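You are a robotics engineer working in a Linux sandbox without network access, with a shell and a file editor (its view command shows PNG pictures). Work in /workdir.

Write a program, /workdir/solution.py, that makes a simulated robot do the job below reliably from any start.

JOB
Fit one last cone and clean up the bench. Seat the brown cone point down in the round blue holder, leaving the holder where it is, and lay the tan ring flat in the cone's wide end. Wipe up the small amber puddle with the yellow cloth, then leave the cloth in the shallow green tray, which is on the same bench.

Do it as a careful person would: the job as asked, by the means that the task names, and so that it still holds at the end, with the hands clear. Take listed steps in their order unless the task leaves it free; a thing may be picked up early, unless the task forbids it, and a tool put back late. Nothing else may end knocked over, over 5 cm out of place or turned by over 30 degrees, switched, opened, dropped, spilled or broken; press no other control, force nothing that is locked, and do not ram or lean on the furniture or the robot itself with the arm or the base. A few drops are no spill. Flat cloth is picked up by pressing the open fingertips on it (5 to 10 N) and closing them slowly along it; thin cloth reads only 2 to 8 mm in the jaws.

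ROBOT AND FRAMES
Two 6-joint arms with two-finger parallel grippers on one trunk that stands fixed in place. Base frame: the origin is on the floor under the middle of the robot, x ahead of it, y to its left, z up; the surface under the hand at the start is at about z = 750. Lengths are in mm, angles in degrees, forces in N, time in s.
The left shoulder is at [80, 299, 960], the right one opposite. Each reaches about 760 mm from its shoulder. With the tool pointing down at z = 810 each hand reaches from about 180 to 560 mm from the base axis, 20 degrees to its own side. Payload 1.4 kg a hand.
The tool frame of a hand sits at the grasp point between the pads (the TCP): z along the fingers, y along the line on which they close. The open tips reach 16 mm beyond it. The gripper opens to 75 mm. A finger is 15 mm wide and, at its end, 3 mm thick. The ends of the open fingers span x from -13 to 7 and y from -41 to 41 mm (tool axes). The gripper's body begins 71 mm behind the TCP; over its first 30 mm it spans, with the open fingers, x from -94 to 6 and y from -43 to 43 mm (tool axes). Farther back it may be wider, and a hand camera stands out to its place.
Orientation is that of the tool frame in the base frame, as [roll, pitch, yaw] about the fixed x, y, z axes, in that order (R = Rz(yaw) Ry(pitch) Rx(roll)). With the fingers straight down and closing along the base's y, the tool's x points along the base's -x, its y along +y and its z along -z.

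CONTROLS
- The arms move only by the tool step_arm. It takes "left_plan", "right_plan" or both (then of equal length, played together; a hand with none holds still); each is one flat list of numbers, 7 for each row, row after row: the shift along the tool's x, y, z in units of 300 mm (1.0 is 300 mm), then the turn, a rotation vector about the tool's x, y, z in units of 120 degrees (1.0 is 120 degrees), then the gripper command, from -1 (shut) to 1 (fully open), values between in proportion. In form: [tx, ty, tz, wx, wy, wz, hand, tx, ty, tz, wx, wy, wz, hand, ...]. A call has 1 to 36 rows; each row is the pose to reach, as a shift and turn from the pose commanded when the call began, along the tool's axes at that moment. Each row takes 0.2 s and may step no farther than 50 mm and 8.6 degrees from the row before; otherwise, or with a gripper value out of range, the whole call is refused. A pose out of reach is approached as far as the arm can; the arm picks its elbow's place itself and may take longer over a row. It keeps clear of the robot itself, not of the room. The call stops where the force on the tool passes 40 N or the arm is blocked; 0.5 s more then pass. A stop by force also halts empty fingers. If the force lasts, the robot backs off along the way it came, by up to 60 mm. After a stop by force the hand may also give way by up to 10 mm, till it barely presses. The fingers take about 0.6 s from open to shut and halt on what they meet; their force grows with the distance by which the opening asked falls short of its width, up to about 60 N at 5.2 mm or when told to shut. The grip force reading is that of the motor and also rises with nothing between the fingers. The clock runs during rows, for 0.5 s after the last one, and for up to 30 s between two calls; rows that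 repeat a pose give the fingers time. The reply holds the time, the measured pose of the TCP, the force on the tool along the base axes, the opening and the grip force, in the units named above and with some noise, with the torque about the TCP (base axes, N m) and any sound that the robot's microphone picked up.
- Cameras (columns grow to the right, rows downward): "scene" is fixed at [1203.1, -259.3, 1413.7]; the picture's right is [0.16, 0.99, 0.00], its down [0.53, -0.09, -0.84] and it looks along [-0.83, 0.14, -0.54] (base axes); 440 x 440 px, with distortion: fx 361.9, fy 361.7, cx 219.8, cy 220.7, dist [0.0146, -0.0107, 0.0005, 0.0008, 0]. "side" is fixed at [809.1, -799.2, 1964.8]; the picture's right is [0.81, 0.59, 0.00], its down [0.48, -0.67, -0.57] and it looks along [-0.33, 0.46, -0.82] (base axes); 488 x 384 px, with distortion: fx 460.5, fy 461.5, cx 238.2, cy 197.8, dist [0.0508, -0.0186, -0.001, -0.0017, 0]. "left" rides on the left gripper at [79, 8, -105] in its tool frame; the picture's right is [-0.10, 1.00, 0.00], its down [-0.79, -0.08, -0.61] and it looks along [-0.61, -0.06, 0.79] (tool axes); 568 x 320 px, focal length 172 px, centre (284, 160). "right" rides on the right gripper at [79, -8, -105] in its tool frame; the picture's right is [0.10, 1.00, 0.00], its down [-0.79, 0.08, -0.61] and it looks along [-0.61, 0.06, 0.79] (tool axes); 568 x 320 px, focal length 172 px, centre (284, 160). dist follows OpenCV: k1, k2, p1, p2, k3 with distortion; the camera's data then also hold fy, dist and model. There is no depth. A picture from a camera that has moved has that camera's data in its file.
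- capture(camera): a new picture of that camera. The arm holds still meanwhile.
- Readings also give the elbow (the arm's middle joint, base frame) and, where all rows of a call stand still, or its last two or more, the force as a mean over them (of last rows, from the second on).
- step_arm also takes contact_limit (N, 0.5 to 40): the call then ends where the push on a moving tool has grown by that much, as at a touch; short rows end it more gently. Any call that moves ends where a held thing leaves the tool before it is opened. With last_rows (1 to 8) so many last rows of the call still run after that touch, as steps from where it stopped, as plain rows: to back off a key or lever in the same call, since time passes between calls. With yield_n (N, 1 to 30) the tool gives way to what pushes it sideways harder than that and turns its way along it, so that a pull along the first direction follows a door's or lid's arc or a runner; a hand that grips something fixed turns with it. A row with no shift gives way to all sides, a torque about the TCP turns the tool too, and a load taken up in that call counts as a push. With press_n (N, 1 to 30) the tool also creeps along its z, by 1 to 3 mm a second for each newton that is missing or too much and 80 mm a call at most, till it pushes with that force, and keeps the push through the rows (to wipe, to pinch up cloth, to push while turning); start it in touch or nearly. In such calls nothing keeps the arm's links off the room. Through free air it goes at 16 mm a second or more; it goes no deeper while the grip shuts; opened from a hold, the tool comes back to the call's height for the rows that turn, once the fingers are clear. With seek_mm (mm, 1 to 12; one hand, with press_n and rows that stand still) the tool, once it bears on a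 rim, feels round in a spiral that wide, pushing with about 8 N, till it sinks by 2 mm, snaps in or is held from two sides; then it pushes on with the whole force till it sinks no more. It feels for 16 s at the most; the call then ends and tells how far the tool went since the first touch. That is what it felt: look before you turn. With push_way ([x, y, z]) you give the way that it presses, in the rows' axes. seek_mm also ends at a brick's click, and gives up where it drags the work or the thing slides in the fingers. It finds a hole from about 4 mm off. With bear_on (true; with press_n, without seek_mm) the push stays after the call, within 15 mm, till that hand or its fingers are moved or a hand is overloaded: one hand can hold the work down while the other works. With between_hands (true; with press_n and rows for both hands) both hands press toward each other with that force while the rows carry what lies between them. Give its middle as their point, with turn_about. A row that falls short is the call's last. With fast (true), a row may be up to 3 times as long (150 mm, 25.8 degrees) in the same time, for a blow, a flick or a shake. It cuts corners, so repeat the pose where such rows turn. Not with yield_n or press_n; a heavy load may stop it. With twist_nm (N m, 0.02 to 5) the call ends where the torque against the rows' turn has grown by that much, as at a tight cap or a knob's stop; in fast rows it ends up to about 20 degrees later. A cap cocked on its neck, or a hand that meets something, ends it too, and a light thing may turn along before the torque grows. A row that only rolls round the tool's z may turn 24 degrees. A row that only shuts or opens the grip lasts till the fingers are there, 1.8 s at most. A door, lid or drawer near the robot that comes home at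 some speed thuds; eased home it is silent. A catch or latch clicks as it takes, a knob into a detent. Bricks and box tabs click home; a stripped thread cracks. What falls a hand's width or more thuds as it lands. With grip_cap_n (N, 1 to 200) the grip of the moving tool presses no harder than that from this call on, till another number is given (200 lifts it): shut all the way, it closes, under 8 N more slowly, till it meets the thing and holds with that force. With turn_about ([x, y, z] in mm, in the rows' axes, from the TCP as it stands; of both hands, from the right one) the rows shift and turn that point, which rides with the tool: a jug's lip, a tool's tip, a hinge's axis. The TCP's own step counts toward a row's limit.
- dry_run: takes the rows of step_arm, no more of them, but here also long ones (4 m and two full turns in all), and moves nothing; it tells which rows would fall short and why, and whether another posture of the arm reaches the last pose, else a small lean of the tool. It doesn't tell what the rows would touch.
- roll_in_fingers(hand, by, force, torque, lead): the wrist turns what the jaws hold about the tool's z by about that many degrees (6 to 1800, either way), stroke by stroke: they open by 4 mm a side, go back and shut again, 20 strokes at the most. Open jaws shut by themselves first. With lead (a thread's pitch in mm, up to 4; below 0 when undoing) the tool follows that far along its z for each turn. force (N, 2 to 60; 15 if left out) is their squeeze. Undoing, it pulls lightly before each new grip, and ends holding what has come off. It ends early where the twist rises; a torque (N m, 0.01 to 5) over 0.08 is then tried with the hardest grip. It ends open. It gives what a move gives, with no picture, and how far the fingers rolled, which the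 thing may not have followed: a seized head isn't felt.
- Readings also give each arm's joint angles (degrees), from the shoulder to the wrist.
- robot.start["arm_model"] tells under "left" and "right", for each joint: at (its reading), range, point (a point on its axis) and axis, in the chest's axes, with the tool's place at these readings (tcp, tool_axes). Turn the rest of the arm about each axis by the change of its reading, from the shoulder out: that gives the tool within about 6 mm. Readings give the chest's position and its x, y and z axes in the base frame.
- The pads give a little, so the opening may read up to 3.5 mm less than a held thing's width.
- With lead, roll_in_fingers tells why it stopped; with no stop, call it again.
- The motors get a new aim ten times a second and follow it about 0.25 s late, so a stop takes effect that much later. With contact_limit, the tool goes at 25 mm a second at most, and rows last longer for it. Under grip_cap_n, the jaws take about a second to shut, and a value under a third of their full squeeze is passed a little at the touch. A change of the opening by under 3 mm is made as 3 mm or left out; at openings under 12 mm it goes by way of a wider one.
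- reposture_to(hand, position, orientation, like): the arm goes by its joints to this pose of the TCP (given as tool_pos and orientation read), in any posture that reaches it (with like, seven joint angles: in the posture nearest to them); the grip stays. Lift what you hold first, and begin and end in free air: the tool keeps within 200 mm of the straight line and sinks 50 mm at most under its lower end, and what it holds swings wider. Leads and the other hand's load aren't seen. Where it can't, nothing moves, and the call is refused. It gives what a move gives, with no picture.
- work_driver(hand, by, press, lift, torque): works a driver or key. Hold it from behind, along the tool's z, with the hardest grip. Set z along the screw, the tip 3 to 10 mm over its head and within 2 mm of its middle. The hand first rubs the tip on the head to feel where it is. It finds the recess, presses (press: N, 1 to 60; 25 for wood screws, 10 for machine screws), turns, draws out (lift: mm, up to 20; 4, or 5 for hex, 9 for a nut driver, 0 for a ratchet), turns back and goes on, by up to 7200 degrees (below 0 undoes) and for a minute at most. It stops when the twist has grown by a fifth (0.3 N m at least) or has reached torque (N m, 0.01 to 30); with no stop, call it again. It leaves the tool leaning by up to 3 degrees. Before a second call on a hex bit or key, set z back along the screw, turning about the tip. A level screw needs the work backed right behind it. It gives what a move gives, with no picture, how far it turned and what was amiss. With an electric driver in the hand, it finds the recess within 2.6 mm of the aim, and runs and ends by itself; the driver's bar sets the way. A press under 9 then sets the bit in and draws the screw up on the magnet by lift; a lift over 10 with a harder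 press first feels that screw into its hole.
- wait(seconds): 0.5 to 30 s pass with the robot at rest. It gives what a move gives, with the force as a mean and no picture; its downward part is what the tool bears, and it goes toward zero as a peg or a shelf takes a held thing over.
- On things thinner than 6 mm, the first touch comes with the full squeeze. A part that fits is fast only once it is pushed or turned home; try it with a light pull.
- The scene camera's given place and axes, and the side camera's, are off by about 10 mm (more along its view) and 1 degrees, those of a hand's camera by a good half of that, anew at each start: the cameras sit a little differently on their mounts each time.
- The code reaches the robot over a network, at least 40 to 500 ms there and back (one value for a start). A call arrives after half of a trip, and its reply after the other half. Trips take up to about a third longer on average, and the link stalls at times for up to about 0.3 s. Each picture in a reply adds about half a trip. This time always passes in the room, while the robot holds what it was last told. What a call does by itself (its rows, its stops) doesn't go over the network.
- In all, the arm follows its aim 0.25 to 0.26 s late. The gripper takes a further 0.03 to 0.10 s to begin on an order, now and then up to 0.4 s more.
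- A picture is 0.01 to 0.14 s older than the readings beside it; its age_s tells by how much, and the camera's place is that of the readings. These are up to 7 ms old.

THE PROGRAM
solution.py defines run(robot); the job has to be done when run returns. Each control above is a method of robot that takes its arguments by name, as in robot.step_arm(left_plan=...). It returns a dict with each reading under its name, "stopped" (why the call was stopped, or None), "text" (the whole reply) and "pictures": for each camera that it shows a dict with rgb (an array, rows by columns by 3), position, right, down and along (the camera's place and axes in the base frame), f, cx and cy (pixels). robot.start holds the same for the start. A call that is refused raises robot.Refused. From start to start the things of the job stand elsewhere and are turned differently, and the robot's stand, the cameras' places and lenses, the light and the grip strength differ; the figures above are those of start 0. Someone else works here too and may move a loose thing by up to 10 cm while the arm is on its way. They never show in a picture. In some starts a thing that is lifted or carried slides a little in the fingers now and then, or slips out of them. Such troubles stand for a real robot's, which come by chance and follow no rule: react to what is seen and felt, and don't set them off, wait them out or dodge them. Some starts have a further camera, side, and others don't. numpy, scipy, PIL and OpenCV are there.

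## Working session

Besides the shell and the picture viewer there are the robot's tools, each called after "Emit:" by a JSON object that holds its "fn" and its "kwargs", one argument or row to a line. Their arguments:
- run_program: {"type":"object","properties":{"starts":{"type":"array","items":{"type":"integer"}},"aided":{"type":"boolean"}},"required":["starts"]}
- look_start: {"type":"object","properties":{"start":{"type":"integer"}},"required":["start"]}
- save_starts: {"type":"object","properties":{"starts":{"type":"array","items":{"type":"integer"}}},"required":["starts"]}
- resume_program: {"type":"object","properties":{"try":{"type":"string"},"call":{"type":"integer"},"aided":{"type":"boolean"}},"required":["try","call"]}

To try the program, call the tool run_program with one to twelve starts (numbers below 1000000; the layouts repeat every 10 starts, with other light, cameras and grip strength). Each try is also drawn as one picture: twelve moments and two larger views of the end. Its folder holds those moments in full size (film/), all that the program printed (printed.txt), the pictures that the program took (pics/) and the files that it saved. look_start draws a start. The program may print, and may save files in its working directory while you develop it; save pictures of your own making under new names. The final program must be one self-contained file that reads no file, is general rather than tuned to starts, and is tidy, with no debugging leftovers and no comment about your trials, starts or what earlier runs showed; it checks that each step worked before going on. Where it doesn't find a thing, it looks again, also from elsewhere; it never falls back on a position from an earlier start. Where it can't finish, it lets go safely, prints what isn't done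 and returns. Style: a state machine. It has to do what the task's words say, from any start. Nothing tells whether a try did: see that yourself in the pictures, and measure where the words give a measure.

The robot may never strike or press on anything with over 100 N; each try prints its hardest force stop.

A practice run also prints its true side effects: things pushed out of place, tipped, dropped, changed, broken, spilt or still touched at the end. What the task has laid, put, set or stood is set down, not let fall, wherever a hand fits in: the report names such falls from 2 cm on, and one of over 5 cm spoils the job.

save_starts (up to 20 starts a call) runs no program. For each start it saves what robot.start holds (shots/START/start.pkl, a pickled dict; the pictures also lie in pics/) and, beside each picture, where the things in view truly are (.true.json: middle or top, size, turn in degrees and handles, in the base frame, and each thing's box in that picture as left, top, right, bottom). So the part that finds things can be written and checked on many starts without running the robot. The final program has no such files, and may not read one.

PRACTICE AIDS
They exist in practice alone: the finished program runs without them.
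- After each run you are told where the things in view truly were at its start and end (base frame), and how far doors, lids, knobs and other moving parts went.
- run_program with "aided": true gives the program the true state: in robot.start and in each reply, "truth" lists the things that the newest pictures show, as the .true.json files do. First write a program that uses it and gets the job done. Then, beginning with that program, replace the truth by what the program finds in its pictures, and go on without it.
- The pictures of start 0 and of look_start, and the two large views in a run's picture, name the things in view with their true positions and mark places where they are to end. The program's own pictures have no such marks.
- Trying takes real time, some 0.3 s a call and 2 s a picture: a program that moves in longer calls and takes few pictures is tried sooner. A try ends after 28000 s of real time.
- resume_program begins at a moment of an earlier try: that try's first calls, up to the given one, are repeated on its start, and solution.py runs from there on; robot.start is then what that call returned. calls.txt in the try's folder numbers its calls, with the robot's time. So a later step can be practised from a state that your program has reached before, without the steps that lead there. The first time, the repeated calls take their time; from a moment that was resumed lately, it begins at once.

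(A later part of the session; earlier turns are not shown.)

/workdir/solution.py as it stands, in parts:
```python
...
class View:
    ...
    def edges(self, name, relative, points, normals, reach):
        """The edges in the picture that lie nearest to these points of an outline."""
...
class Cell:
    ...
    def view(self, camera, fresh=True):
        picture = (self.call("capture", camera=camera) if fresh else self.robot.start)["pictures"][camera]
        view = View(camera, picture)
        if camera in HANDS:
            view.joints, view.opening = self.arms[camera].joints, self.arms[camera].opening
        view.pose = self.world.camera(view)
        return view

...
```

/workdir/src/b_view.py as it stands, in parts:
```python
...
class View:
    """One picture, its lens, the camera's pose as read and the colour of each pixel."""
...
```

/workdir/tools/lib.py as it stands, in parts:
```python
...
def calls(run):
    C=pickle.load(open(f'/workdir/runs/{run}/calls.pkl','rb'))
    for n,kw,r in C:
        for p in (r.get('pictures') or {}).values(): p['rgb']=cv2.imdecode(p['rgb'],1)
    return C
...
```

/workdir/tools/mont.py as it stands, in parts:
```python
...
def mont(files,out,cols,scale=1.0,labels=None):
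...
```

```bash
cd /workdir && cat src/e_job.py src/z_dev.py tools/build.py
```

```text
# ---------------------------------------------------------------- grasps

CONE_SEAT, RING_SEAT = 4.5, 83.0
WALL_OPENING, PINCH_OPENING, PRESS = 32.0, 60.0, 7.5


def wall_grasp(face, side, lean):
    """The tool astride a wall of the cone, in the cone's frame; side tells which finger is outside."""
    out, slope = heading(face), np.radians(CONE_SLOPE)
    normal = out * np.cos(slope) - UP * np.sin(slope)
    down = -UP * np.cos(slope) - out * np.sin(slope)
    axes = np.c_[np.cross(side * normal, down), side * normal, down]
    at = out * CONE_FLAT + CONE_HEIGHT * UP + down * 6 - normal * 5
    return frame(axes, at) @ spin(y=-lean) @ shift(x=3)


def rim_grasp(yaw, lean):
    """The tool across two flats of the ring, in the ring's frame."""
    return pointing_down(RING_RIM * UP, yaw, lean) @ shift(x=0.5, z=-10)


def fingertips_on(point, yaw, lean, height=0.0):
    return pointing_down((*point[:2], BENCH + 1.5 + height), yaw, lean) @ shift(x=-2, z=-TIP)


def yaw_of(tool):
    return bearing(tool[:, 1]) - 90


def lean_of(tool):
    return np.degrees(np.arctan2(-tool[2, 0], -tool[2, 2]))


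def largest_patch(mask):
    labels, count = ndimage.label(mask)
    return labels == 1 + np.bincount(labels.ravel(), minlength=2)[1:].argmax() if count else mask


def amber_patches(view):
    """Middle and area of each roundish amber patch that has bare bench about it."""
    amber = ndimage.binary_fill_holes(view.overhead(view.masks["puddle"]))
    labels, count = ndimage.label(ndimage.binary_opening(amber, np.ones((5, 5))))
    bare, patches = view.overhead(view.bare), []
    for patch in (labels == k + 1 for k in range(count)):
        area = patch.sum() * CELL ** 2
        if 400 < area < 10000:
            short, long = np.sqrt(np.linalg.eigvalsh(np.cov(GRID[patch].T)))
            about = ndimage.binary_dilation(patch, iterations=8) & ~ndimage.binary_dilation(patch, iterations=4)
            if long < 2.5 * short and bare[about].mean() > 0.5:
                patches.append((GRID[patch].mean(0), area))
    return patches


def find_puddle(views):
    """The middle of the amber patch that most pictures, two at the least, put in the same place."""
    patches = [(k, *patch) for k, view in enumerate(views) for patch in amber_patches(view)]
    groups = [[other for other in patches if norm(other[1] - middle) < 30] for _, middle, _ in patches]
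    best = max(groups, key=lambda group: len({k for k, _, _ in group}), default=[])
    if len({k for k, _, _ in best}) < 2:
        return None
    return np.average([middle for _, middle, _ in best], 0, [area for _, _, area in best])


# ---------------------------------------------------------------- the job

PARKED = {"left": pointing_down((250, 370, 990), -10), "right": pointing_down((260, -330, 990), 10)}
LOOKOUTS = {"left": [pointing_down((x, y, 980), yaw, 10) for x, y, yaw in ((300, 250, 0), (380, 120, 0), (340, 430, 0))],
            "right": [pointing_down((x, y, 980), yaw, 10) for x, y, yaw in ((400, -120, 25), (300, 0, 40), (330, -330, 0))]}


class Job:
    """The states of the job.  Each one does its step, checks it and returns the next state."""

    def __init__(self, robot):
        self.cell = Cell(robot)
        self.world = self.cell.world
        self.left, self.right = self.cell.arms.values()
        self.grasp = self.held = self.puddle = None
        self.done = set()

    # ---- looking

    def look(self, camera, names=("holder", "cone", "ring")):
        """Take a picture and measure the things in it that stand free; returns it and those found."""
        view = self.cell.view(camera)
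        return view, self.cell.survey(view, [name for name in names if self.world.levels[name] is not None])

    def cameras_in_turn(self, arm):
        """The cameras to look with for something: here, the fixed ones, then from other places."""
        yield from [arm.hand, *self.cell.cameras]
        for lookout in LOOKOUTS[arm.hand]:
            arm.travel(lookout)
            yield from [arm.hand, *self.cell.cameras]

    def search(self, arm, name):
        for camera in self.cameras_in_turn(arm):
            if name in self.look(camera, {"holder", name})[1]:
                return
        raise Trouble(f"the {name} wasn't found")

    def lift_off(self, name):
        """Note that a thing no longer stands where it did."""
        self.world.known.discard(name)
        self.world.levels[name] = None

    # ---- planning

    def rating(self, arm, tools, opening, ignoring=()):
        """How much room some tool poses leave the joints and the hand; below 0: too little."""
        points = np.concatenate([carry(tool, hand_points(opening)) for tool in tools])
        clear = min([clearance(points, name, self.world.place(name))
                     for name in self.world.known if name not in ignoring], default=np.inf)
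        if clear < 4:
            return clear - 4
        return min(clear - 4, min(arm.room(tool) for tool in tools) - 5, 20.0)

    def choose(self, arm, name, grasps, opening):
        """The best of some grasps of a thing: roomy, and facing away from the shoulder."""
        place = self.world.place(name)

        def merit(grasp):
            tool = place @ grasp
            askew = abs(wrapped(yaw_of(tool) - arm.outward(tool[:, 3])))
            if askew > 115:
                return -np.inf
            rating = self.rating(arm, between(backed(tool, CLEAR_HEIGHT), tool, 3), opening, [name])
            return rating - 0.08 * askew - 0.2 * abs(lean_of(tool) - 15) if rating > 0 else -np.inf
        best = max(grasps, key=merit)
        if merit(best) == -np.inf:
            raise Trouble(f"there is no room to take the {name}")
        log("grasp", name, "yaw", yaw_of(place @ best), "lean", lean_of(place @ best), "merit", merit(best))  #dev
        return best

    def over(self, arm, point, height, yaw=None):
        """The fingertips at a height over a point, leaning no more than the reach calls for."""
        yaw = arm.outward(point) if yaw is None else yaw
        tools = [fingertips_on(point, yaw, lean, height) for lean in (12, 18, 24, 30, 36, 42)]
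        return next((tool for tool in tools if arm.room(tool) > 22), tools[-1])

    def tool_for(self, seat, height):
        """The tool pose that holds the held thing over a six-sided seat, in the handiest of its turns."""
        tools = [shift(z=height) @ seat @ spin(z=angle) @ inv(self.held) for angle in range(0, 360, 60)]
        return min(tools, key=lambda tool: abs(wrapped(yaw_of(tool) - self.left.outward(seat[:, 3]))))

    def approach(self, name, grasps, opening, stops):
        """Bring the open left hand round a thing, looking on the way; false if it was moved meanwhile."""
        arm = self.left
        self.grasp = self.choose(arm, name, grasps, opening)
        aim = self.world.place(name) @ self.grasp
        arm.travel(aim @ shift(z=-stops[0]), opening=OPEN)
        for k, back in enumerate(stops):
            if k:
                arm.settle(aim @ shift(z=-back), 1.2 if back == 0 else 2.5, SLOW if back == 0 else STEADY, opening=opening)
            if name not in self.look("left")[1] and back > 0:
                break
            aims = [self.world.place(name) @ spin(z=angle) @ self.grasp for angle in range(0, 360, 60)]
            latest = min(aims, key=lambda tool: norm(gap(aim, tool)))
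            if norm(gap(aim, latest)[:3]) > (3 if back == 0 else 25 if k == 0 else 8):
                break
            self.grasp, aim = inv(self.world.place(name)) @ latest, latest
        else:
            return True
        arm.rise(STEADY)
        return False

    def measure_held(self, name, view, spread):
        fit = view.fit(name, self.left.pose @ self.held, spread)
        log("held", name, fit.match, fit.seen, len(fit.edges.points), "change", to_six(inv(self.held) @ inv(self.left.pose) @ fit.pose), "at", fit.pose[:3, 3], tilt_of(fit.pose), bearing(fit.pose[:, 0])); true(name)  #dev
        return fit

    # ---- states

    def begin(self):
        views = [self.cell.view(camera, fresh=False) for camera in self.cell.robot.start["pictures"]]
        for view in views:
            if view.camera in HANDS:
                self.world.measure_mount(view)
                view.pose = self.world.camera(view)
            self.cell.survey(view, THINGS)
        for view in views:
            view.pose = self.world.camera(view)
        self.puddle = find_puddle(views)
        log("puddle", self.puddle); true("cone", "ring", "cloth", "tray")  #dev
        self.right.travel(PARKED["right"])
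        if "holder" not in self.world.known:
            self.search(self.left, "holder")
        return self.take_cone if "cone" in self.world.known else self.find_cone

    def find_cone(self):
        self.world.levels["cone"] = BENCH
        self.search(self.left, "cone")
        return self.take_cone

    def take_cone(self):
        arm = self.left
        grasps = [wall_grasp(face, side, lean) for face in range(30, 360, 60) for side in (-1, 1) for lean in (15, 5)]
        if not self.approach("cone", grasps, WALL_OPENING, (90, 40, 0)):
            return self.find_cone
        arm.grip(0, rows=6, rest=2, grip_cap_n=20)
        self.held = inv(self.grasp)
        if arm.opening < 5:
            arm.grip(WALL_OPENING)
            arm.rise(STEADY)
            return self.find_cone
        self.lift_off("cone")
        arm.move(shift(z=HOLDER_HEIGHT + 12) @ arm.pose, STEADY)
        return self.seat_cone

    def seat_cone(self):
        arm, hover = self.left, HOLDER_HEIGHT + 10
        for _ in range(6):
            view = self.look("left")[0]
            fit = self.measure_held("cone", view, (8, 8, 8, 6, 6, 6))
            if arm.opening < 5 or fit.match < 0.6:
                raise Trouble("the cone was lost")
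            self.held = inv(arm.pose) @ fit.pose
            goal = self.tool_for(self.world.place("holder"), hover)
            if norm(gap(arm.pose, goal)) < 6:
                break
            arm.move(goal, STEADY, rest=2)
        arm.settle(self.tool_for(self.world.place("holder"), CONE_SEAT + 15), 1.5)
        self.measure_held("cone", self.cell.view("left"), (8, 8, 8, 6, 6, 6))  #dev
        arm.move(self.tool_for(self.world.place("holder"), CONE_SEAT - 2), SLOW)
        arm.grip(WALL_OPENING, rows=3)
        arm.move(arm.pose @ shift(z=-60), STEADY)
        return self.check_cone

    def check_cone(self):
        view = self.look("left")[0]
        seat = self.world.place("holder") @ shift(z=CONE_SEAT)
        fit = view.fit("cone", seat, (8, 8, 8, 6, 6, 20))
        off = to_six(inv(seat) @ fit.pose)
        log("seated", fit.match, fit.seen, off); true("cone")  #dev
        if fit.match < 0.6 or norm(off[:2]) > 5 or off[2] > 4 or tilt_of(fit.pose) > 4:
            raise Trouble("the cone isn't seated")
        self.world.levels["cone"] = BENCH + CONE_SEAT
        self.world.update(view, {"cone": fit})
        self.done.add("cone")
        return self.take_ring if "ring" in self.world.known else self.find_ring

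    def find_ring(self):
        self.world.levels["ring"] = BENCH
        self.search(self.left, "ring")
        return self.take_ring

    def take_ring(self):
        arm = self.left
        grasps = [rim_grasp(yaw, lean) for yaw in range(0, 360, 60) for lean in (15, 25)]
        if not self.approach("ring", grasps, OPEN, (120, 35, 0)):
            return self.find_ring
        place = self.world.place("ring")
        arm.grip(RING_WIDTH - 13, rows=5, rest=2, grip_cap_n=15)
        if abs(arm.opening - RING_WIDTH) > 4:
            arm.grip(OPEN)
            arm.rise(STEADY)
            return self.find_ring
        self.held = inv(arm.pose) @ place
        self.held[1, 3] = 0
        self.lift_off("ring")
        arm.rise(STEADY)
        return self.lay_ring

    def lay_ring(self):
        arm, drop = self.left, 9
        self.measure_held("ring", self.look("left")[0], (8, 8, 8, 6, 6, 6))
        for _ in range(4):
            goal = self.tool_for(self.world.place("cone"), RING_SEAT + drop + 30)
            if norm(gap(arm.pose, goal)) < 8:
                break
            arm.move(goal, STEADY, rest=2)
            self.measure_held("ring", self.look("left")[0], (8, 8, 8, 6, 6, 6))
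            if abs(arm.opening - RING_WIDTH) > 4:
                raise Trouble("the ring was lost")
        arm.settle(self.tool_for(self.world.place("cone"), RING_SEAT + drop + 5), 1.2, SLOW)
        arm.move(self.tool_for(self.world.place("cone"), RING_SEAT + drop), SLOW)
        self.measure_held("ring", self.cell.view("left"), (8, 8, 8, 6, 6, 6))  #dev
        arm.grip(OPEN, rows=5)
        arm.move(shift(z=45) @ arm.pose, STEADY)
        return self.check_ring

    def check_ring(self):
        view = self.look("left")[0]
        seat, spread = self.world.place("cone") @ shift(z=RING_SEAT), (6, 6, 6, 8, 8, 10)
        fit = view.best_corner(view.fit("laid ring", seat, spread, (5, 3, 2, 2)), spread, "laid ring")
        off = to_six(inv(seat) @ fit.pose)
        log("laid", fit.match, fit.seen, len(fit.edges.points), off, tilt_of(fit.pose)); true("cone", "ring")  #dev
        self.done.add("ring")
        self.left.travel(PARKED["left"])
        return self.take_cloth

    def find_cloth(self):
        """The cloth's patch on the bench's grid."""
        self.right.travel(LOOKOUTS["right"][0], opening=OPEN)
        for camera in self.cameras_in_turn(self.right):
            view = self.look(camera, ("holder", "cone", "tray"))[0]
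            cloth = largest_patch(view.overhead(view.masks["cloth"], BENCH + 3))
            log("cloth", camera, cloth.sum() * 4, GRID[cloth].mean(0) if cloth.any() else None); true("cloth")  #dev
            if cloth.sum() * CELL ** 2 > 4000 and camera == "scene":
                return cloth
        raise Trouble("the cloth wasn't found")

    def plan_pinch(self, cloth):
        """An arm and a tool pose for pinching the cloth: in its middle, or else where it is nearest."""
        depth = ndimage.distance_transform_edt(cloth) * CELL
        inner, middle = GRID[depth >= min(40, 0.7 * depth.max())], GRID[cloth].mean(0)

        def nearest(point):
            return inner[norm(inner - point[:2], axis=1).argmin()]
        choices = [(self.right, nearest(middle), lean) for lean in (10, 16, 22)]
        choices += [(arm, nearest(arm.chain.shoulder), lean)
                    for lean in (10, 16, 22, 28, 34, 39) for arm in (self.right, self.left)]
        for arm, point, lean in choices:
            for askew in (0, 20, -20, 40, -40):
                tool = fingertips_on(point, arm.outward(point) + askew, lean)
                if self.rating(arm, between(backed(tool, CLEAR_HEIGHT), tool, 3), PINCH_OPENING) > 10:
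                    log("pinch", arm.hand, point, lean, askew, "middle", middle)  #dev
                    return arm, tool, middle
        raise Trouble("the cloth is out of reach")

    def take_cloth(self):
        arm, tool, middle = self.plan_pinch(self.find_cloth())
        if arm is self.left:
            self.right.travel(PARKED["right"])
        arm.travel(tool, opening=PINCH_OPENING)
        self.look(arm.hand, ("holder", "cone"))
        arm.move(tool @ shift(z=-40), STEADY)
        self.look(arm.hand, ("holder", "cone"))
        arm.settle(shift(z=8) @ tool, 3)
        arm.move(tool, SLOW, rest=2, push=PRESS)
        arm.grip(0, rows=8, rest=2, grip_cap_n=200)
        arm.move(shift(z=20) @ tool, SLOW)
        self.cell.view(arm.hand); self.cell.view("scene"); true("cloth")  #dev
        if arm.opening < 1:
            arm.grip(PINCH_OPENING)
            return self.take_cloth
        trail = norm(tool[:2, 3] - middle)
        if arm is self.right and trail < 45:
            return self.wipe
        way = self.puddle - middle
        point = self.puddle + 0.6 * trail * way / norm(way)
        goal = self.over(arm, point, 20)
        arm.move(goal, (12, 3))
        arm.move(shift(z=-12) @ goal, SLOW)
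        arm.grip(PINCH_OPENING, rows=2)
        arm.move(shift(z=40) @ goal, STEADY)
        if arm is self.left:
            arm.travel(PARKED["left"])
        return self.take_cloth

    def wipe(self):
        arm = self.right
        yaw = arm.outward(self.puddle)
        lean = next((lean for lean in (10, 16, 22) if arm.room(fingertips_on(self.puddle + 60 * heading(yaw)[:2], yaw, lean)) > 15), 28)
        across = heading(bearing(self.world.place("holder")[:2, 3] - self.puddle))[:2]
        along = across[::-1] * (1, -1)
        arm.move(fingertips_on(self.puddle, yaw, lean, 15), (12, 3))
        angles = np.linspace(0, 6 * np.pi, 30)
        sizes = np.minimum(1, np.minimum(angles, angles[::-1]) / 2)
        points = [self.puddle + size * (55 * along * np.sin(angle) + 30 * across * np.cos(angle)) for angle, size in zip(angles, sizes)]
        goals = [fingertips_on(point, yaw, lean) for point in points]
        arm.follow([shift(z=7) @ goals[0], goals[0], *goals, goals[-1], shift(z=10) @ goals[-1], shift(z=20) @ goals[-1]],
                   [0, PRESS / 2, *[PRESS] * len(goals), PRESS / 2, 0, 0])
        log("wiped", arm.opening, gap(goals[-1], arm.pose)); self.cell.view("right"); self.cell.view("left"); self.cell.view("scene"); true("cloth")  #dev
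        return self.check_wipe

    def check_wipe(self):
        arm = self.right
        tray = self.world.place("tray")[:2, 3]
        point = self.puddle + (tray - self.puddle) * 0.4
        arm.move(self.over(arm, self.puddle, 130), STEADY, rest=0)
        arm.move(self.over(arm, point, 230), STEADY)
        for camera in ["left", "right", *self.cell.cameras]:
            view = self.look(camera, ("holder", "cone", "tray") if camera != "left" else ("holder", "cone"))[0]
            near = norm(GRID - self.puddle, axis=2) < 70
            log("left over", camera, view.overhead(view.masks["puddle"])[near].sum() * 4, view.overhead(view.bare)[near].mean())  #dev
        true("cloth")  #dev
        self.done.add("puddle")
        return self.stow_cloth

    def stow_cloth(self):
        arm = self.right
        tray = self.world.place("tray")
        way = tray[:2, 1] * np.sign(tray[:2, 1] @ (tray[:2, 3] - arm.chain.shoulder[:2]))
        first, last = tray[:2, 3] + 55 * way, tray[:2, 3] - 55 * way
        yaw = arm.outward(tray[:, 3])
        arm.move(self.over(arm, first, 230, yaw), STEADY)
        self.look("right", ("tray",)); self.look("scene", ("tray",)); true("cloth")  #dev
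        arm.move(self.over(arm, first, 150, yaw), STEADY)
        arm.move(self.over(arm, last, 20, yaw), (10, 3))
        self.cell.view("scene"); true("cloth")  #dev
        arm.grip(PINCH_OPENING, rows=2)
        arm.move(shift(z=60) @ arm.pose, STEADY)
        return self.check_cloth

    def check_cloth(self):
        arm = self.right
        tray = self.world.place("tray")
        yaw = arm.outward(tray[:, 3])
        arm.travel(pointing_down((*tray[:2, 3] - 90 * heading(yaw)[:2], 990), yaw), opening=OPEN)
        view = self.look("right", ("tray",))[0]
        cloth = largest_patch(view.overhead(view.masks["cloth"], BENCH + 10))
        own = np.abs((GRID[cloth] - tray[:2, 3]) @ tray[:2, :2])
        log("in tray", cloth.sum() * 4, own.max(0) if cloth.any() else None); self.cell.view("scene"); true("cloth", "tray")  #dev
        self.done.add("cloth")
        return None


def run(robot):
    job = Job(robot)
    state = job.begin
    for _ in range(40):
        log("STATE", state.__name__)  #dev
        try:
            state = state()
        except Trouble as trouble:
            print(trouble); log("TROUBLE", trouble)
            for camera in ("left", "right", "scene"): job.cell.view(camera)
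            true("cone", "ring", "cloth")
            break
        if state is None:
            break
    print(sorted(job.done))
import pickle, traceback
np.set_printoptions(precision=1, suppress=True, linewidth=250)
_log = open('log.txt', 'w'); _calls = []; _truth = {}; _now = [0., 0]
def _fmt(x):
    if isinstance(x, np.ndarray): return '[' + ' '.join(f'{v:.1f}' for v in x.ravel()) + ']'
    if isinstance(x, (float, np.floating)): return f'{x:.2f}'.rstrip('0').rstrip('.')
    if isinstance(x, (tuple, list)): return '(' + ' '.join(_fmt(v) for v in x) + ')'
    if isinstance(x, dict): return ' '.join(f'{k}:{_fmt(v)}' for k, v in x.items())
    return str(x)
def log(*a):
    print(f'[{_now[1]} {_now[0]:.0f}]', *[_fmt(x) for x in a], file=_log, flush=True)
def _pack(r):
    r = dict(r)
    for t in r.get('truth') or []:
        if not (t['name'] == 'cone holder' and t['centre'][1] > 500): _truth[t['name']] = t
    if r.get('pictures'):
        r['pictures'] = {c: {**p, 'rgb': cv2.imencode('.png', np.asarray(p['rgb']))[1]} for c, p in r['pictures'].items()}
    _now[0] = r.get('t', _now[0])
    return r
def true(*names):
    log('   TRUE', *[(t['name'], t.get('centre'), t.get('yaw'), t.get('tilt'), t.get('foot_top_z'), t.get('top_z', '')) for t in _truth.values() if any(n in t['name'] for n in names) and 'centre' in t])
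class Recorder:
    def __init__(s, robot):
        s._r = robot; s.start = robot.start; s.Refused = robot.Refused; _calls.append(('start', {}, _pack(robot.start)))
    def __getattr__(s, name):
        def f(**kw):
            r = getattr(s._r, name)(**kw); _calls.append((name, kw, _pack(r))); _now[1] += 1
            for line in r.get('text', '').split('\n'):
                if line.split(':')[0].split('_')[0] not in ('t', 'left', 'right', 'chest position', 'chest axes') and name != 'capture' and line and 'joints allow' not in line: log('   TEXT', line[:200])
            return r
        return f
_run = run
def run(robot):
    try: _run(Recorder(robot))
    except Exception: log(traceback.format_exc()); print(traceback.format_exc()[-600:])
    finally: pickle.dump(_calls, open('calls.pkl', 'wb'))
import sys,re
# build.py final | dev [extra parts]
parts=['a_geom','b_view','c_world','d_arm']+sys.argv[2:]
s=''.join(open(f'/workdir/src/{n}.py').read().rstrip('\n')+'\n\n\n' for n in parts)
if sys.argv[1]=='final': s=''.join(l for l in s.splitlines(True) if not l.rstrip().endswith('#dev')).rstrip('\n')+'\n'
else: s+=open('/workdir/src/z_dev.py').read()
compile(s,'solution.py','exec'); open('/workdir/solution.py','w').write(s); print(len(s.splitlines()),'lines')
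```

```bash
cd /workdir && cat tools/lib.py tools/summ.py tools/mont.py tools/crop.py && ls runs runs/014_start11 runs/014_start11/pics | head -150
```

```text
import pickle,glob,sys,time
exec(''.join(open(f'/workdir/src/{n}.py').read() for n in ('a_geom','b_view','c_world')))
log=lambda *a:None
np.set_printoptions(precision=2, suppress=True, linewidth=200)
NAMES={'cone':'brown cone','holder':'cone holder','ring':'tan ring','tray':'green packing tray'}
def mkview(W,r,cam):
    v=View(cam,r['pictures'][cam])
    if cam in HANDS: v.joints=np.array(r[cam+'_joint angles'])[W.chains[cam].used]; v.opening=r[cam+'_gripper_width']
    v.pose=W.camera(v); return v
def draw(view,obs,scale=2):
    im=cv2.resize((255*np.clip(view.rgb*.7,0,1)**.7).astype(np.uint8)[...,::-1],None,fx=scale,fy=scale,interpolation=cv2.INTER_CUBIC)
    for uv,col in obs:
        for q in uv: cv2.circle(im,tuple(np.round(((q+.5)*scale-.5)*8).astype(int).tolist()),7,col,-1,cv2.LINE_AA,3)
    return im
def calls(run):
    C=pickle.load(open(f'/workdir/runs/{run}/calls.pkl','rb'))
    for n,kw,r in C:
        for p in (r.get('pictures') or {}).values(): p['rgb']=cv2.imdecode(p['rgb'],1)
    return C
def merged(run):
    last={}; out=[]
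    for n,kw,r in calls(run): last={**last,'pictures':{},**r}; out.append((n,kw,last))
    return out
import sys,glob,re
def key(d): return int(d.split('start')[1])
pat=re.compile(sys.argv[2]) if len(sys.argv)>2 else None
for d in sorted(glob.glob(f'/workdir/runs/{sys.argv[1]}_start*'),key=key):
    L=open(d+'/log.txt').read().splitlines()
    st=[l.split()[-1] for l in L if 'STATE' in l]
    print(key(d),' '.join(''.join(w[:2] if i==0 else w[:2].upper() for i,w in enumerate(s.split('_'))) for s in st))
    for l in L:
        if re.search('MOVED|TROUBLE|TEXT|Error|Traceback',l) or (pat and pat.search(l)): print('    ',l[:200])
import sys,cv2,numpy as np
def mont(files,out,cols,scale=1.0,labels=None):
    ims=[cv2.imread(f) if isinstance(f,str) else f for f in files]
    ims=[cv2.resize(i,None,fx=scale,fy=scale,interpolation=cv2.INTER_CUBIC) for i in ims]
    h=max(i.shape[0] for i in ims); w=max(i.shape[1] for i in ims)
    rows=(len(ims)+cols-1)//cols
    M=np.zeros((rows*h,cols*w,3),np.uint8)
    for k,i in enumerate(ims):
        r,c=divmod(k,cols); M[r*h:r*h+i.shape[0],c*w:c*w+i.shape[1]]=i
        lab=labels[k] if labels else (files[k][-28:] if isinstance(files[k],str) else str(k))
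        cv2.putText(M,lab,(c*w+3,r*h+12),0,0.4,(0,255,255),1)
    cv2.imwrite(out,M)
if __name__=='__main__':
    mont(sys.argv[4:],sys.argv[1],int(sys.argv[2]),float(sys.argv[3]))
import sys,cv2,numpy as np
sys.path.insert(0,'/workdir/tools')
from mont import mont
def crop(f,cx,cy,w,h,g=0.6):
    im=cv2.imread(f) if isinstance(f,str) else f
    c=cv2.getRectSubPix(im,(w,h),(float(cx),float(cy)))
    return (255*(c/255.)**g).astype(np.uint8)
runs:
002_start0
003_start0
003_start1
003_start2
003_start3
003_start4
003_start5
003_start6
003_start7
003_start8
003_start9
006_start1
007_start0
007_start5
008_start0
008_start7
009_start0
009_start8
010_start0
011_start0
012_start0
012_start3
013_start0
013_start8
014_start11
014_start12
014_start13
014_start14
014_start15
014_start16
014_start17
014_start18
014_start19
014_start20
014_start21
014_start22

runs/014_start11:
calls.pkl
calls.txt
film
film.png
log.txt
pics
printed.txt
solution.py

runs/014_start11/pics:
000_left.json
000_left.png
000_right.json
000_right.png
000_scene.json
000_scene.png
000_side.json
000_side.png
004_left.json
004_left.png
006_left.json
006_left.png
011_left.json
011_left.png
015_left.json
015_left.png
018_left.json
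018_left.png
020_left.json
020_left.png
023_left.json
023_left.png
028_left.json
028_left.png
031_left.json
031_left.png
034_left.json
034_left.png
037_left.json
037_left.png
038_scene.json
038_scene.png
040_left.json
040_left.png
046_left.json
046_left.png
049_left.json
049_left.png
050_scene.json
050_scene.png
052_left.json
052_left.png
054_left.json
054_left.png
057_left.json
057_left.png
058_scene.json
058_scene.png
060_left.json
060_left.png
061_left.json
061_left.png
063_left.json
063_left.png
068_left.json
068_left.png
071_left.json
071_left.png
073_left.json
073_left.png
074_left.json
074_left.png
076_left.json
076_left.png
080_left.json
080_left.png
082_left.json
082_left.png
083_scene.json
083_scene.png
085_left.json
085_left.png
089_left.json
089_left.png
091_left.json
091_left.png
092_scene.json
092_scene.png
094_left.json
094_left.png
095_left.json
095_left.png
097_left.json
097_left.png
101_left.json
101_left.png
103_left.json
103_left.png
106_left.json
106_left.png
107_left.json
107_left.png
109_left.json
109_left.png
110_left.json
110_left.png
112_left.json
112_left.png
116_left.json
116_left.png
124_left.json
```

```bash
cd /workdir && cut -c1-220 runs/014_start11/log.txt | sed -n 30,90p
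```

```text
[16 25] survey left holder:(0.96 0.74 True) (holder [494.8 241.7 -28.2])
[16 25] held cone 0.95 0.77 87 change [0.4 0.2 -0.4 0.1 -0.1 0.3] at [494.5 240.8 810.8] 0.26 32.22
[16 25]    TRUE (brown cone (500 239 860) 152 0 (810 910) ) (cone holder (500 240 776) -90 0 (750 802) )
[17 26] move left [479.7 218.9 863.5] off [0.5 0.7 3.1 0.1 0.0 0.0] F [-0.2 -0.4 2.1] w 11.2 el 94.4 
[18 28] move left [479.7 218.9 863.5] off [0.4 0.3 0.3 0.0 0.2 -0.1] F [-1.0 -0.7 1.5] w 11.2 el 94.6 
[19 28] held cone 0.96 0.77 67 change [4.3 -0.3 -0.6 -0.1 -1.7 0.7] at [498.8 244.0 769.2] 1.58 32.36
[19 28]    TRUE (brown cone (501 240 819) 151 0 (770 869) ) (cone holder (500 240 776) -90 0 (750 802) )
[20 30] move left [479.7 218.9 846.5] off [-0.4 0.3 2.4 -0.0 0.2 -0.1] F [0.4 -1.0 4.3] w 11.2 el 96.5 
[21 31] grip left 32 -> 32.2 0 F [-0.2 0.6 1.1] 
[22 33] move left [457.9 209.3 899.8] off [-0.9 -1.5 -3.2 0.0 0.6 0.2] F [-3.3 2.0 -3.1] w 32.2 el 95.4 
[22 33] STATE check_cone
[23 33] survey left holder:(0.95 0.6 True) (holder [495.2 241.8 -28.3])
[23 33] seated 0.96 0.83 [-0.1 -0.4 -0.5 -0.3 0.1 -1.5]
[23 33]    TRUE (brown cone (500 240 804) 150 0 (754 854) ) (cone holder (500 240 776) -90 0 (750 802) )
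[23 33] STATE take_ring
[23 33] grasp ring yaw 5.42 lean 25 merit 7.44
[24 36] move left [379.0 338.8 900.0] off [4.5 -1.7 -0.7 0.2 -0.4 -0.2] F [4.6 0.3 0.0] w 75 el 123.7 
[25 36] survey left holder:(0.95 0.69 True) cone:(0.99 0.49 True) ring:(0.93 0.87 True) (holder [495.7 242.0 -28.3]) (cone [495.5 242.3 -29.8]) (ring [442.9 344.8 5.6])
[26 39] move left [423.5 342.9 805.0] off [-5.4 0.8 3.4 -0.1 -0.0 0.1] F [-3.7 0.1 0.4] w 75 el 125.8 
[27 40] move left [423.5 342.9 805.0] off [-0.1 1.4 0.8 -0.1 -0.0 0.1] F [-2.9 -0.3 0.9] w 75 el 124.6 
[28 40] survey left holder:(0.92 0.72 True) ring:(0.97 0.89 False) (holder [495.9 242.1 -28.3])
[29 43] move left [379.2 340.1 900.0] off [3.3 0.3 -2.1 0.2 -0.1 0.2] F [4.3 0.4 -1.0] w 75 el 123.7 
[29 43] STATE find_ring
[30 43] survey left holder:(0.95 0.69 True) ring:(0.93 0.87 False) (holder [495.9 242.2 -28.3])
[31 43] survey scene holder:(0.97 0.62 True) ring:(0.9 0.7 True) (holder [495.4 242.0 -28.3]) (ring [442.5 344.9 5.4])
[31 43] STATE take_ring
[31 43] grasp ring yaw 5.42 lean 25 merit 7.44
[32 44] move left [379.0 338.9 900.0] off [1.8 -0.1 2.4 -0.1 -0.5 -0.4] F [3.1 0.7 0.1] w 75 el 123.7 
[33 44] survey left holder:(0.94 0.69 True) cone:(0.98 0.52 True) ring:(0.92 0.86 True) (holder [495.4 241.8 -28.3]) (cone [494.6 242.3 -29.9]) (ring [442.4 344.6 5.6])
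[34 48] move left [423.0 342.7 805.0] off [-5.1 0.2 -3.3 -0.0 0.6 -0.2] F [-3.9 -0.4 0.8] w 75 el 125.4 
[35 49] move left [423.0 342.7 805.0] off [2.3 0.7 1.5 -0.2 -0.2 0.3] F [-1.7 -0.1 0.1] w 75 el 124.2 
[36 50] move left [423.0 342.7 805.0] off [-2.1 -0.4 -2.2 0.1 0.3 0.1] F [1.8 0.9 0.2] w 75 el 125.1 
[37 51] move left [423.0 342.7 805.0] off [-0.1 -0.7 0.1 -0.0 0.0 -0.1] F [2.0 0.1 -1.8] w 75 el 124.6 
[38 51] survey left holder:(0.93 0.71 True) ring:(0.96 0.9 False) (holder [495.5 241.8 -28.3])
[39 54] move left [378.8 338.0 900.0] off [0.1 -1.4 3.1 0.2 -0.6 -0.4] F [0.9 0.5 -1.9] w 75 el 124.1 
[39 54] STATE find_ring
[40 54] survey left holder:(0.95 0.69 True) ring:(0.93 0.86 False) (holder [495.5 241.8 -28.3])
[41 54] survey scene holder:(0.97 0.61 True) ring:(0.93 0.7 True) (holder [495.0 241.9 -28.3]) (ring [441.9 345.1 6.1])
[41 54] STATE take_ring
[41 54] grasp ring yaw 6.06 lean 25 merit 7.31
[42 56] move left [378.5 338.3 900.0] off [-0.7 -0.4 -0.5 -0.2 0.1 0.1] F [-2.2 -0.4 -0.9] w 75 el 124.1 
[43 56] survey left holder:(0.95 0.69 True) cone:(0.99 0.5 True) ring:(0.93 0.85 True) (holder [495.0 241.9 -28.3]) (cone [493.9 242.6 -29.9]) (ring [441.8 344.8 6.1])
[44 59] move left [422.4 342.7 805.0] off [1.4 0.6 0.0 -0.2 0.0 0.3] F [-1.5 -0.1 0.8] w 75 el 124.2 
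[45 59] survey left holder:(0.93 0.73 True) ring:(0.97 0.91 False) (holder [495.0 241.8 -28.3])
[46 62] move left [379.7 338.6 900.0] off [1.4 1.1 -3.3 0.1 0.1 0.0] F [3.0 -0.7 -1.0] w 75 el 123.7 
[46 62] STATE find_ring
[47 62] survey left holder:(0.94 0.69 True) ring:(0.93 0.86 False) (holder [495.0 241.9 -28.3])
[48 62] survey scene holder:(0.97 0.61 True) ring:(0.93 0.72 True) (holder [494.7 241.6 -28.3]) (ring [441.6 344.7 6.5])
[48 62] STATE take_ring
[48 62] grasp ring yaw 6.48 lean 25 merit 7.42
[49 63] move left [378.2 337.5 900.0] off [2.3 0.3 3.2 0.2 -0.7 -0.2] F [2.7 2.2 -0.5] w 75 el 123.7 
[50 63] survey left holder:(0.94 0.69 True) cone:(0.99 0.57 True) ring:(0.92 0.86 False) (holder [494.8 241.5 -28.3]) (cone [493.6 242.3 -29.9])
[50 63] STATE find_ring
[51 63] survey left holder:(0.94 0.68 True) ring:(0.92 0.86 True) (holder [494.7 241.3 -28.2]) (ring [441.5 344.3 6.4])
[51 63] STATE take_ring
[51 63] grasp ring yaw 6.42 lean 25 merit 7.28
[52 65] move left [378.2 337.2 900.0] off [-0.4 0.1 0.9 0.1 0.1 -0.1] F [-0.4 0.5 1.8] w 75 el 123.8 
[53 65] survey left holder:(0.95 0.69 True) cone:(0.98 0.52 True) ring:(0.94 0.86 True) (holder [494.7 241.1 -28.3]) (cone [493.3 242.1 -29.9]) (ring [441.5 343.9 6.4])
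[54 68] move left [422.2 341.8 805.0] off [-5.3 -0.8 -1.1 -0.2 1.0 -0.1] F [-3.3 -0.1 1.2] w 75 el 124.9 
[55 70] move left [422.2 341.8 805.0] off [2.8 0.7 1.1 -0.0 -0.6 0.1] F [0.4 0.4 2.0] w 75 el 124.5 
[56 71] move left [422.2 341.8 805.0] off [0.6 0.8 0.1 0.1 -0.2 0.2] F [-0.2 0.0 1.8] w 75 el 124.6 
```

```bash
cd /workdir && grep -n "TRUE" runs/014_start11/log.txt | cut -c1-330 | head -20; python3 - <<'E'
import sys; sys.path.insert(0,'tools')
from mont import mont
mont(['runs/014_start11/pics/028_left.png','runs/014_start11/pics/031_left.png'],'view/m.png',1,2.0)
E
```

```text
7:[0 0]    TRUE (brown cone (351 191 799) 154 0 (750 849) ) (tan ring (448 342 758) -174 0 (750 766) ) (yellow wiping cloth (658 0 751) None None None 752) (green packing tray (413 -237 775) 0 0 (750 800) ) (cone holder (500 240 776) -90 0 (750 802) )
24:[12 19]    TRUE (brown cone (352 191 863) 153 0 (813 913) ) (cone holder (500 240 776) -90 0 (750 802) )
28:[14 23]    TRUE (brown cone (496 232 861) 152 0 (812 911) ) (cone holder (500 240 776) -90 0 (750 802) )
32:[16 25]    TRUE (brown cone (500 239 860) 152 0 (810 910) ) (cone holder (500 240 776) -90 0 (750 802) )
36:[19 28]    TRUE (brown cone (501 240 819) 151 0 (770 869) ) (cone holder (500 240 776) -90 0 (750 802) )
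43:[23 33]    TRUE (brown cone (500 240 804) 150 0 (754 854) ) (cone holder (500 240 776) -90 0 (750 802) )
170:[109 129]    TRUE (tan ring (389 335 884) -174 0 (876 892) )
174:[111 132]    TRUE (tan ring (498 243 885) 149 1 (877 893) )
181:[117 140]    TRUE (tan ring (502 242 859) 149 1 (850 867) )
187:[120 144]    TRUE (brown cone (500 240 804) 150 0 (754 854) ) (tan ring (500 240 845) 150 0 (837 854) ) (cone holder (500 240 776) -90 0 (750 802) )
193:[123 150]    TRUE (yellow wiping cloth (658 0 751) None None None 752)
196:[124 150]    TRUE (yellow wiping cloth (658 0 751) None None None 752)
207:[135 179]    TRUE (yellow wiping cloth (654 9 754) None None None 778)
218:[143 196]    TRUE (yellow wiping cloth (469 56 754) None None None 780)
221:[144 196]    TRUE (yellow wiping cloth (469 56 754) None None None 780)
231:[154 216]    TRUE (yellow wiping cloth (474 54 757) None None None 774)
235:[159 229]    TRUE (yellow wiping cloth (441 60 758) None None None 783)
247:[165 235]    TRUE (yellow wiping cloth (437 -54 946) None None None 997)
252:[168 239]    TRUE (yellow wiping cloth (416 -178 935) None None None 987)
255:[171 246]    TRUE (yellow wiping cloth (424 -259 764) None None None 787)
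```

View /workdir/view/m.png

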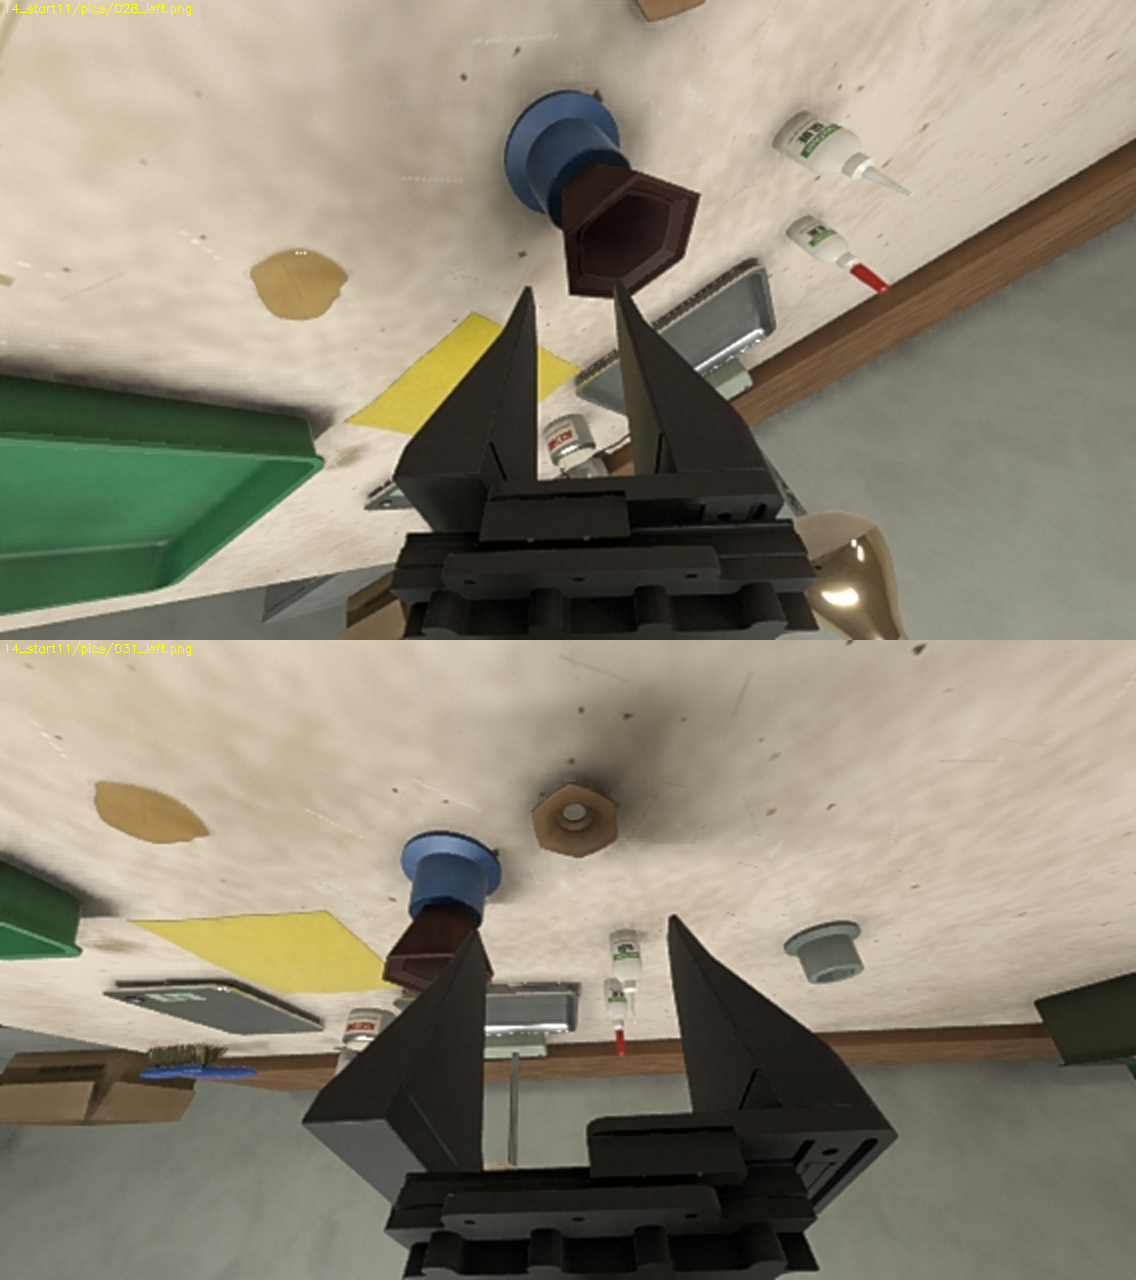

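```bash
cd /workdir && cat > tools/replay.py <<'E'
"""Replay a recorded try against the (possibly changed) sources; commands are ignored, replies are as recorded."""
import pickle, sys, cv2, numpy as np
class Done(Exception): pass
class Fake:
    class Refused(Exception): pass
    def __init__(s, run, upto=10**9):
        s.C = pickle.load(open(f'/workdir/runs/{run}/calls.pkl','rb')); s.k = 0; s.upto = upto
        for n,kw,r in s.C:
            for p in (r.get('pictures') or {}).values(): p['rgb'] = cv2.imdecode(p['rgb'],1)
        s.start = s.C[0][2]
    def __getattr__(s, name):
        def f(**kw):
            s.k += 1
            if s.k >= len(s.C) or s.k > s.upto: raise Done('end')
            n, kw0, r = s.C[s.k]
            if n != name or kw.get('camera') != kw0.get('camera'): raise Done(f'diverged at {s.k}: {name} {kw.get("camera")} vs {n} {kw0.get("camera")}')
            return r
        return f
def load(run=None, quiet=False, fake=None):
    if run: src = open(f'/workdir/runs/{run}/solution.py').read().split('import pickle, traceback')[0]
    else: src = ''.join(open(f'/workdir/src/{n}.py').read()+'\n\n' for n in ('a_geom','b_view','c_world','d_arm','e_job'))
    G = {}
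    exec(compile(src,'sol','exec'), G)
    dev = open('/workdir/src/z_dev.py').read(); a = dev.index('def _fmt'); b = dev.index('def log')
    exec(dev[a:b], G)
    G['log'] = (lambda *a: None) if quiet else (lambda *a: print(f'[{fake.k if fake else ""}]', *[G['_fmt'](x) for x in a]))
    G['true'] = lambda *a: None
    np.set_printoptions(precision=2, suppress=True, linewidth=220)
    return G
E
cat > /tmp/r1.py <<'E'
import sys; sys.path.insert(0,'/workdir/tools')
from replay import *
run='014_start11'; F=Fake(run,32); G=load(run,True,F)
W=G['World']; old=W.solve
def solve(self,view,fits):
    r=old(self,view,fits); x,cov,slots,worst,cost=r
    size=len(self.x); d=x[:size]-self.x
    st=d@np.linalg.solve(self.cov,d)
    print(F.k,view.camera,list(fits),worst,round(cost,2),'strain',round(st,1),'wobble',x[size:size+6],{n:(len(f.edges.points),np.round(G['gap'](G['standing'](*x[slots[n]],self.levels[n]),f.pose),1)) for n,f in fits.items() if n=='ring'})
    return r
W.solve=solve
try: G['run'](F)
except Done as e: print(e)
E
python3 /tmp/r1.py
```

```text
0 scene ['holder', 'tray', 'cone', 'ring'] ring 0.51 strain 4.1 wobble [ 0.    0.01  0.01 -0.   -0.    0.  ] {'ring': (36, array([-14.9,  19.6,  14.4,  -1.9,  -0. ,   5.4]))}
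0 right ['holder', 'tray', 'cone', 'ring'] ring 0.71 strain 0.2 wobble [-0.  0. -0. -0.  0.  0.] {'ring': (31, array([ 15.5,   9.8, -25.5,   0.1,  -4.1,  -1.4]))}
0 left ['holder', 'tray', 'cone', 'ring'] ring 0.27 strain 0.4 wobble [ 0.   -0.    0.    0.01 -0.   -0.  ] {'ring': (28, array([14.3, -0.3,  4.8,  1. , -2.5, -0.1]))}
0 side ['holder', 'tray', 'cone', 'ring'] cone 0.4 strain 0.7 wobble [ 0. -0. -0.  0.  0. -0.] {'ring': (24, array([ -2.1, -11.4,  -8.2,  -3. ,  -2.3,  -0.1]))}
3 left ['holder', 'cone', 'ring'] ring 0.43 strain 0.9 wobble [ 0.03  0.06 -0.05  0.03  0.02  0.04] {'ring': (58, array([-1.8, -1.9, -2.1,  0.1, -1.3,  0.2]))}
5 left ['holder', 'cone', 'ring'] ring 0.34 strain 0.4 wobble [-0.04 -0.09  0.07  0.07 -0.05 -0.02] {'ring': (57, array([ 1.3,  0.4, -0.2,  0.6, -1.9,  0.4]))}
9 left ['cone', 'ring'] ring 0.79 strain 0.4 wobble [-0.06 -0.12  0.1   0.09 -0.03  0.02] {'ring': (56, array([ 6.9,  3.8, -4.9,  0.7, -4.7,  2.3]))}
12 left ['ring'] ring 0.32 strain 0.2 wobble [-0.08 -0.16  0.14  0.04 -0.07 -0.06] {'ring': (60, array([ 1.8,  1.2, -0.3,  0.9, -1.9,  0.1]))}
14 left ['holder'] holder 0.21 strain 0.0 wobble [ 0.03  0.06 -0.05 -0.    0.    0.  ] {}
16 left ['holder'] holder 0.19 strain 0.0 wobble [ 0.01  0.02 -0.01  0.02  0.    0.01] {}
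23 left ['holder'] holder 0.24 strain 0.2 wobble [-0.11 -0.23  0.19  0.04 -0.02  0.  ] {}
23 left ['cone'] cone 0.12 strain 0.0 wobble [ 0.01  0.01 -0.01  0.01  0.02  0.03] {}
25 left ['holder', 'cone', 'ring'] ring 0.33 strain 0.4 wobble [-0.02 -0.37  0.19  0.11  0.    0.01] {'ring': (64, array([ 1.5,  0.2,  0.5, -0.1, -1.5,  0. ]))}
28 left ['holder', 'ring'] ring 1.39 strain 0.5 wobble [ 0.01  0.27 -0.14 -0.01 -0.06 -0.11] {'ring': (62, array([ 4. ,  1. , -3.6,  2.7, -4.4,  4.1]))}
28 left ['holder'] holder 0.33 strain 0.3 wobble [ 0.01  0.28 -0.15 -0.05 -0.04 -0.07] {}
30 left ['holder', 'ring'] ring 1.13 strain 0.3 wobble [-0.01 -0.29  0.15  0.12 -0.01 -0.01] {'ring': (64, array([ 7.9,  1.4, -5.5,  3.2, -6.1,  4. ]))}
30 left ['holder'] holder 0.24 strain 0.1 wobble [-0.01 -0.18  0.09  0.04 -0.    0.  ] {}
31 scene ['holder', 'ring'] ring 0.58 strain 0.1 wobble [ 0.  0.  0.  0.  0. -0.] {'ring': (25, array([ 1.2, -0.7,  0.8, -3.9, -1.9,  2.5]))}
end
```

```bash
cd /workdir && cat > tools/harvest.py <<'E'
"""Replay tries and keep each view (with the filter's camera pose and state) for offline work."""
import sys, glob, pickle, copy; sys.path.insert(0,'/workdir/tools')
from replay import *
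from multiprocessing import Pool
def one(run):
    F=Fake(run); G=load(run,True,F); out=[]; state=['']
    def log(*a):
        if a[0]=='STATE': state[0]=a[1]
    G['log']=log
    C=G['Cell']; old=C.view; views=[]
    def view(self,camera,fresh=True):
        v=old(self,camera,fresh); views.append((F.k,state[0],camera,v,fresh,self.arms['left'].pose,self.arms['right'].pose)); return v
    C.view=view
    try: G['run'](F)
    except Done as e: pass
    for k,st,cam,v,fresh,lp,rp in views:
        r=F.C[k][2]; p=dict(r['pictures'][cam]); p['rgb']=cv2.imencode('.png',p['rgb'])[1]
        out.append(dict(run=run,k=k,state=st,camera=cam,picture=p,pose=v.pose,opening=v.opening,left=lp,right=rp,truth={t['name']:t for t in r.get('truth') or [] if not (t['name']=='cone holder' and t['centre'][1]>500)}))
    pickle.dump(out,open(f'/workdir/runs/{run}/views.pkl','wb'))
    return run,len(out)
if __name__=='__main__':
    runs=[d.split('/')[-1] for d in sorted(glob.glob(f'/workdir/runs/{sys.argv[1]}_start*'))]
    with Pool(2) as p: print(p.map(one,runs,1))
E
export OMP_NUM_THREADS=1 OPENBLAS_NUM_THREADS=1; time python3 tools/harvest.py 014 | tail -1
cat >> tools/lib.py <<'E'
def views(pattern):
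    out=[]
    for f in sorted(glob.glob(f'/workdir/runs/{pattern}/views.pkl')): out+=pickle.load(open(f,'rb'))
    return out
def asview(d):
    p=dict(d['picture']); p['rgb']=cv2.imdecode(p['rgb'],1); v=View(d['camera'],p); v.pose=d['pose']; v.opening=d['opening']; return v
E
```

```text
[('014_start11', 79), ('014_start12', 42), ('014_start13', 42), ('014_start14', 42), ('014_start15', 42), ('014_start16', 42), ('014_start17', 42), ('014_start18', 43), ('014_start19', 42), ('014_start20', 42), ('014_start21', 42), ('014_start22', 42)]
real	1m11.665s
user	2m12.839s
sys	0m3.279s
```

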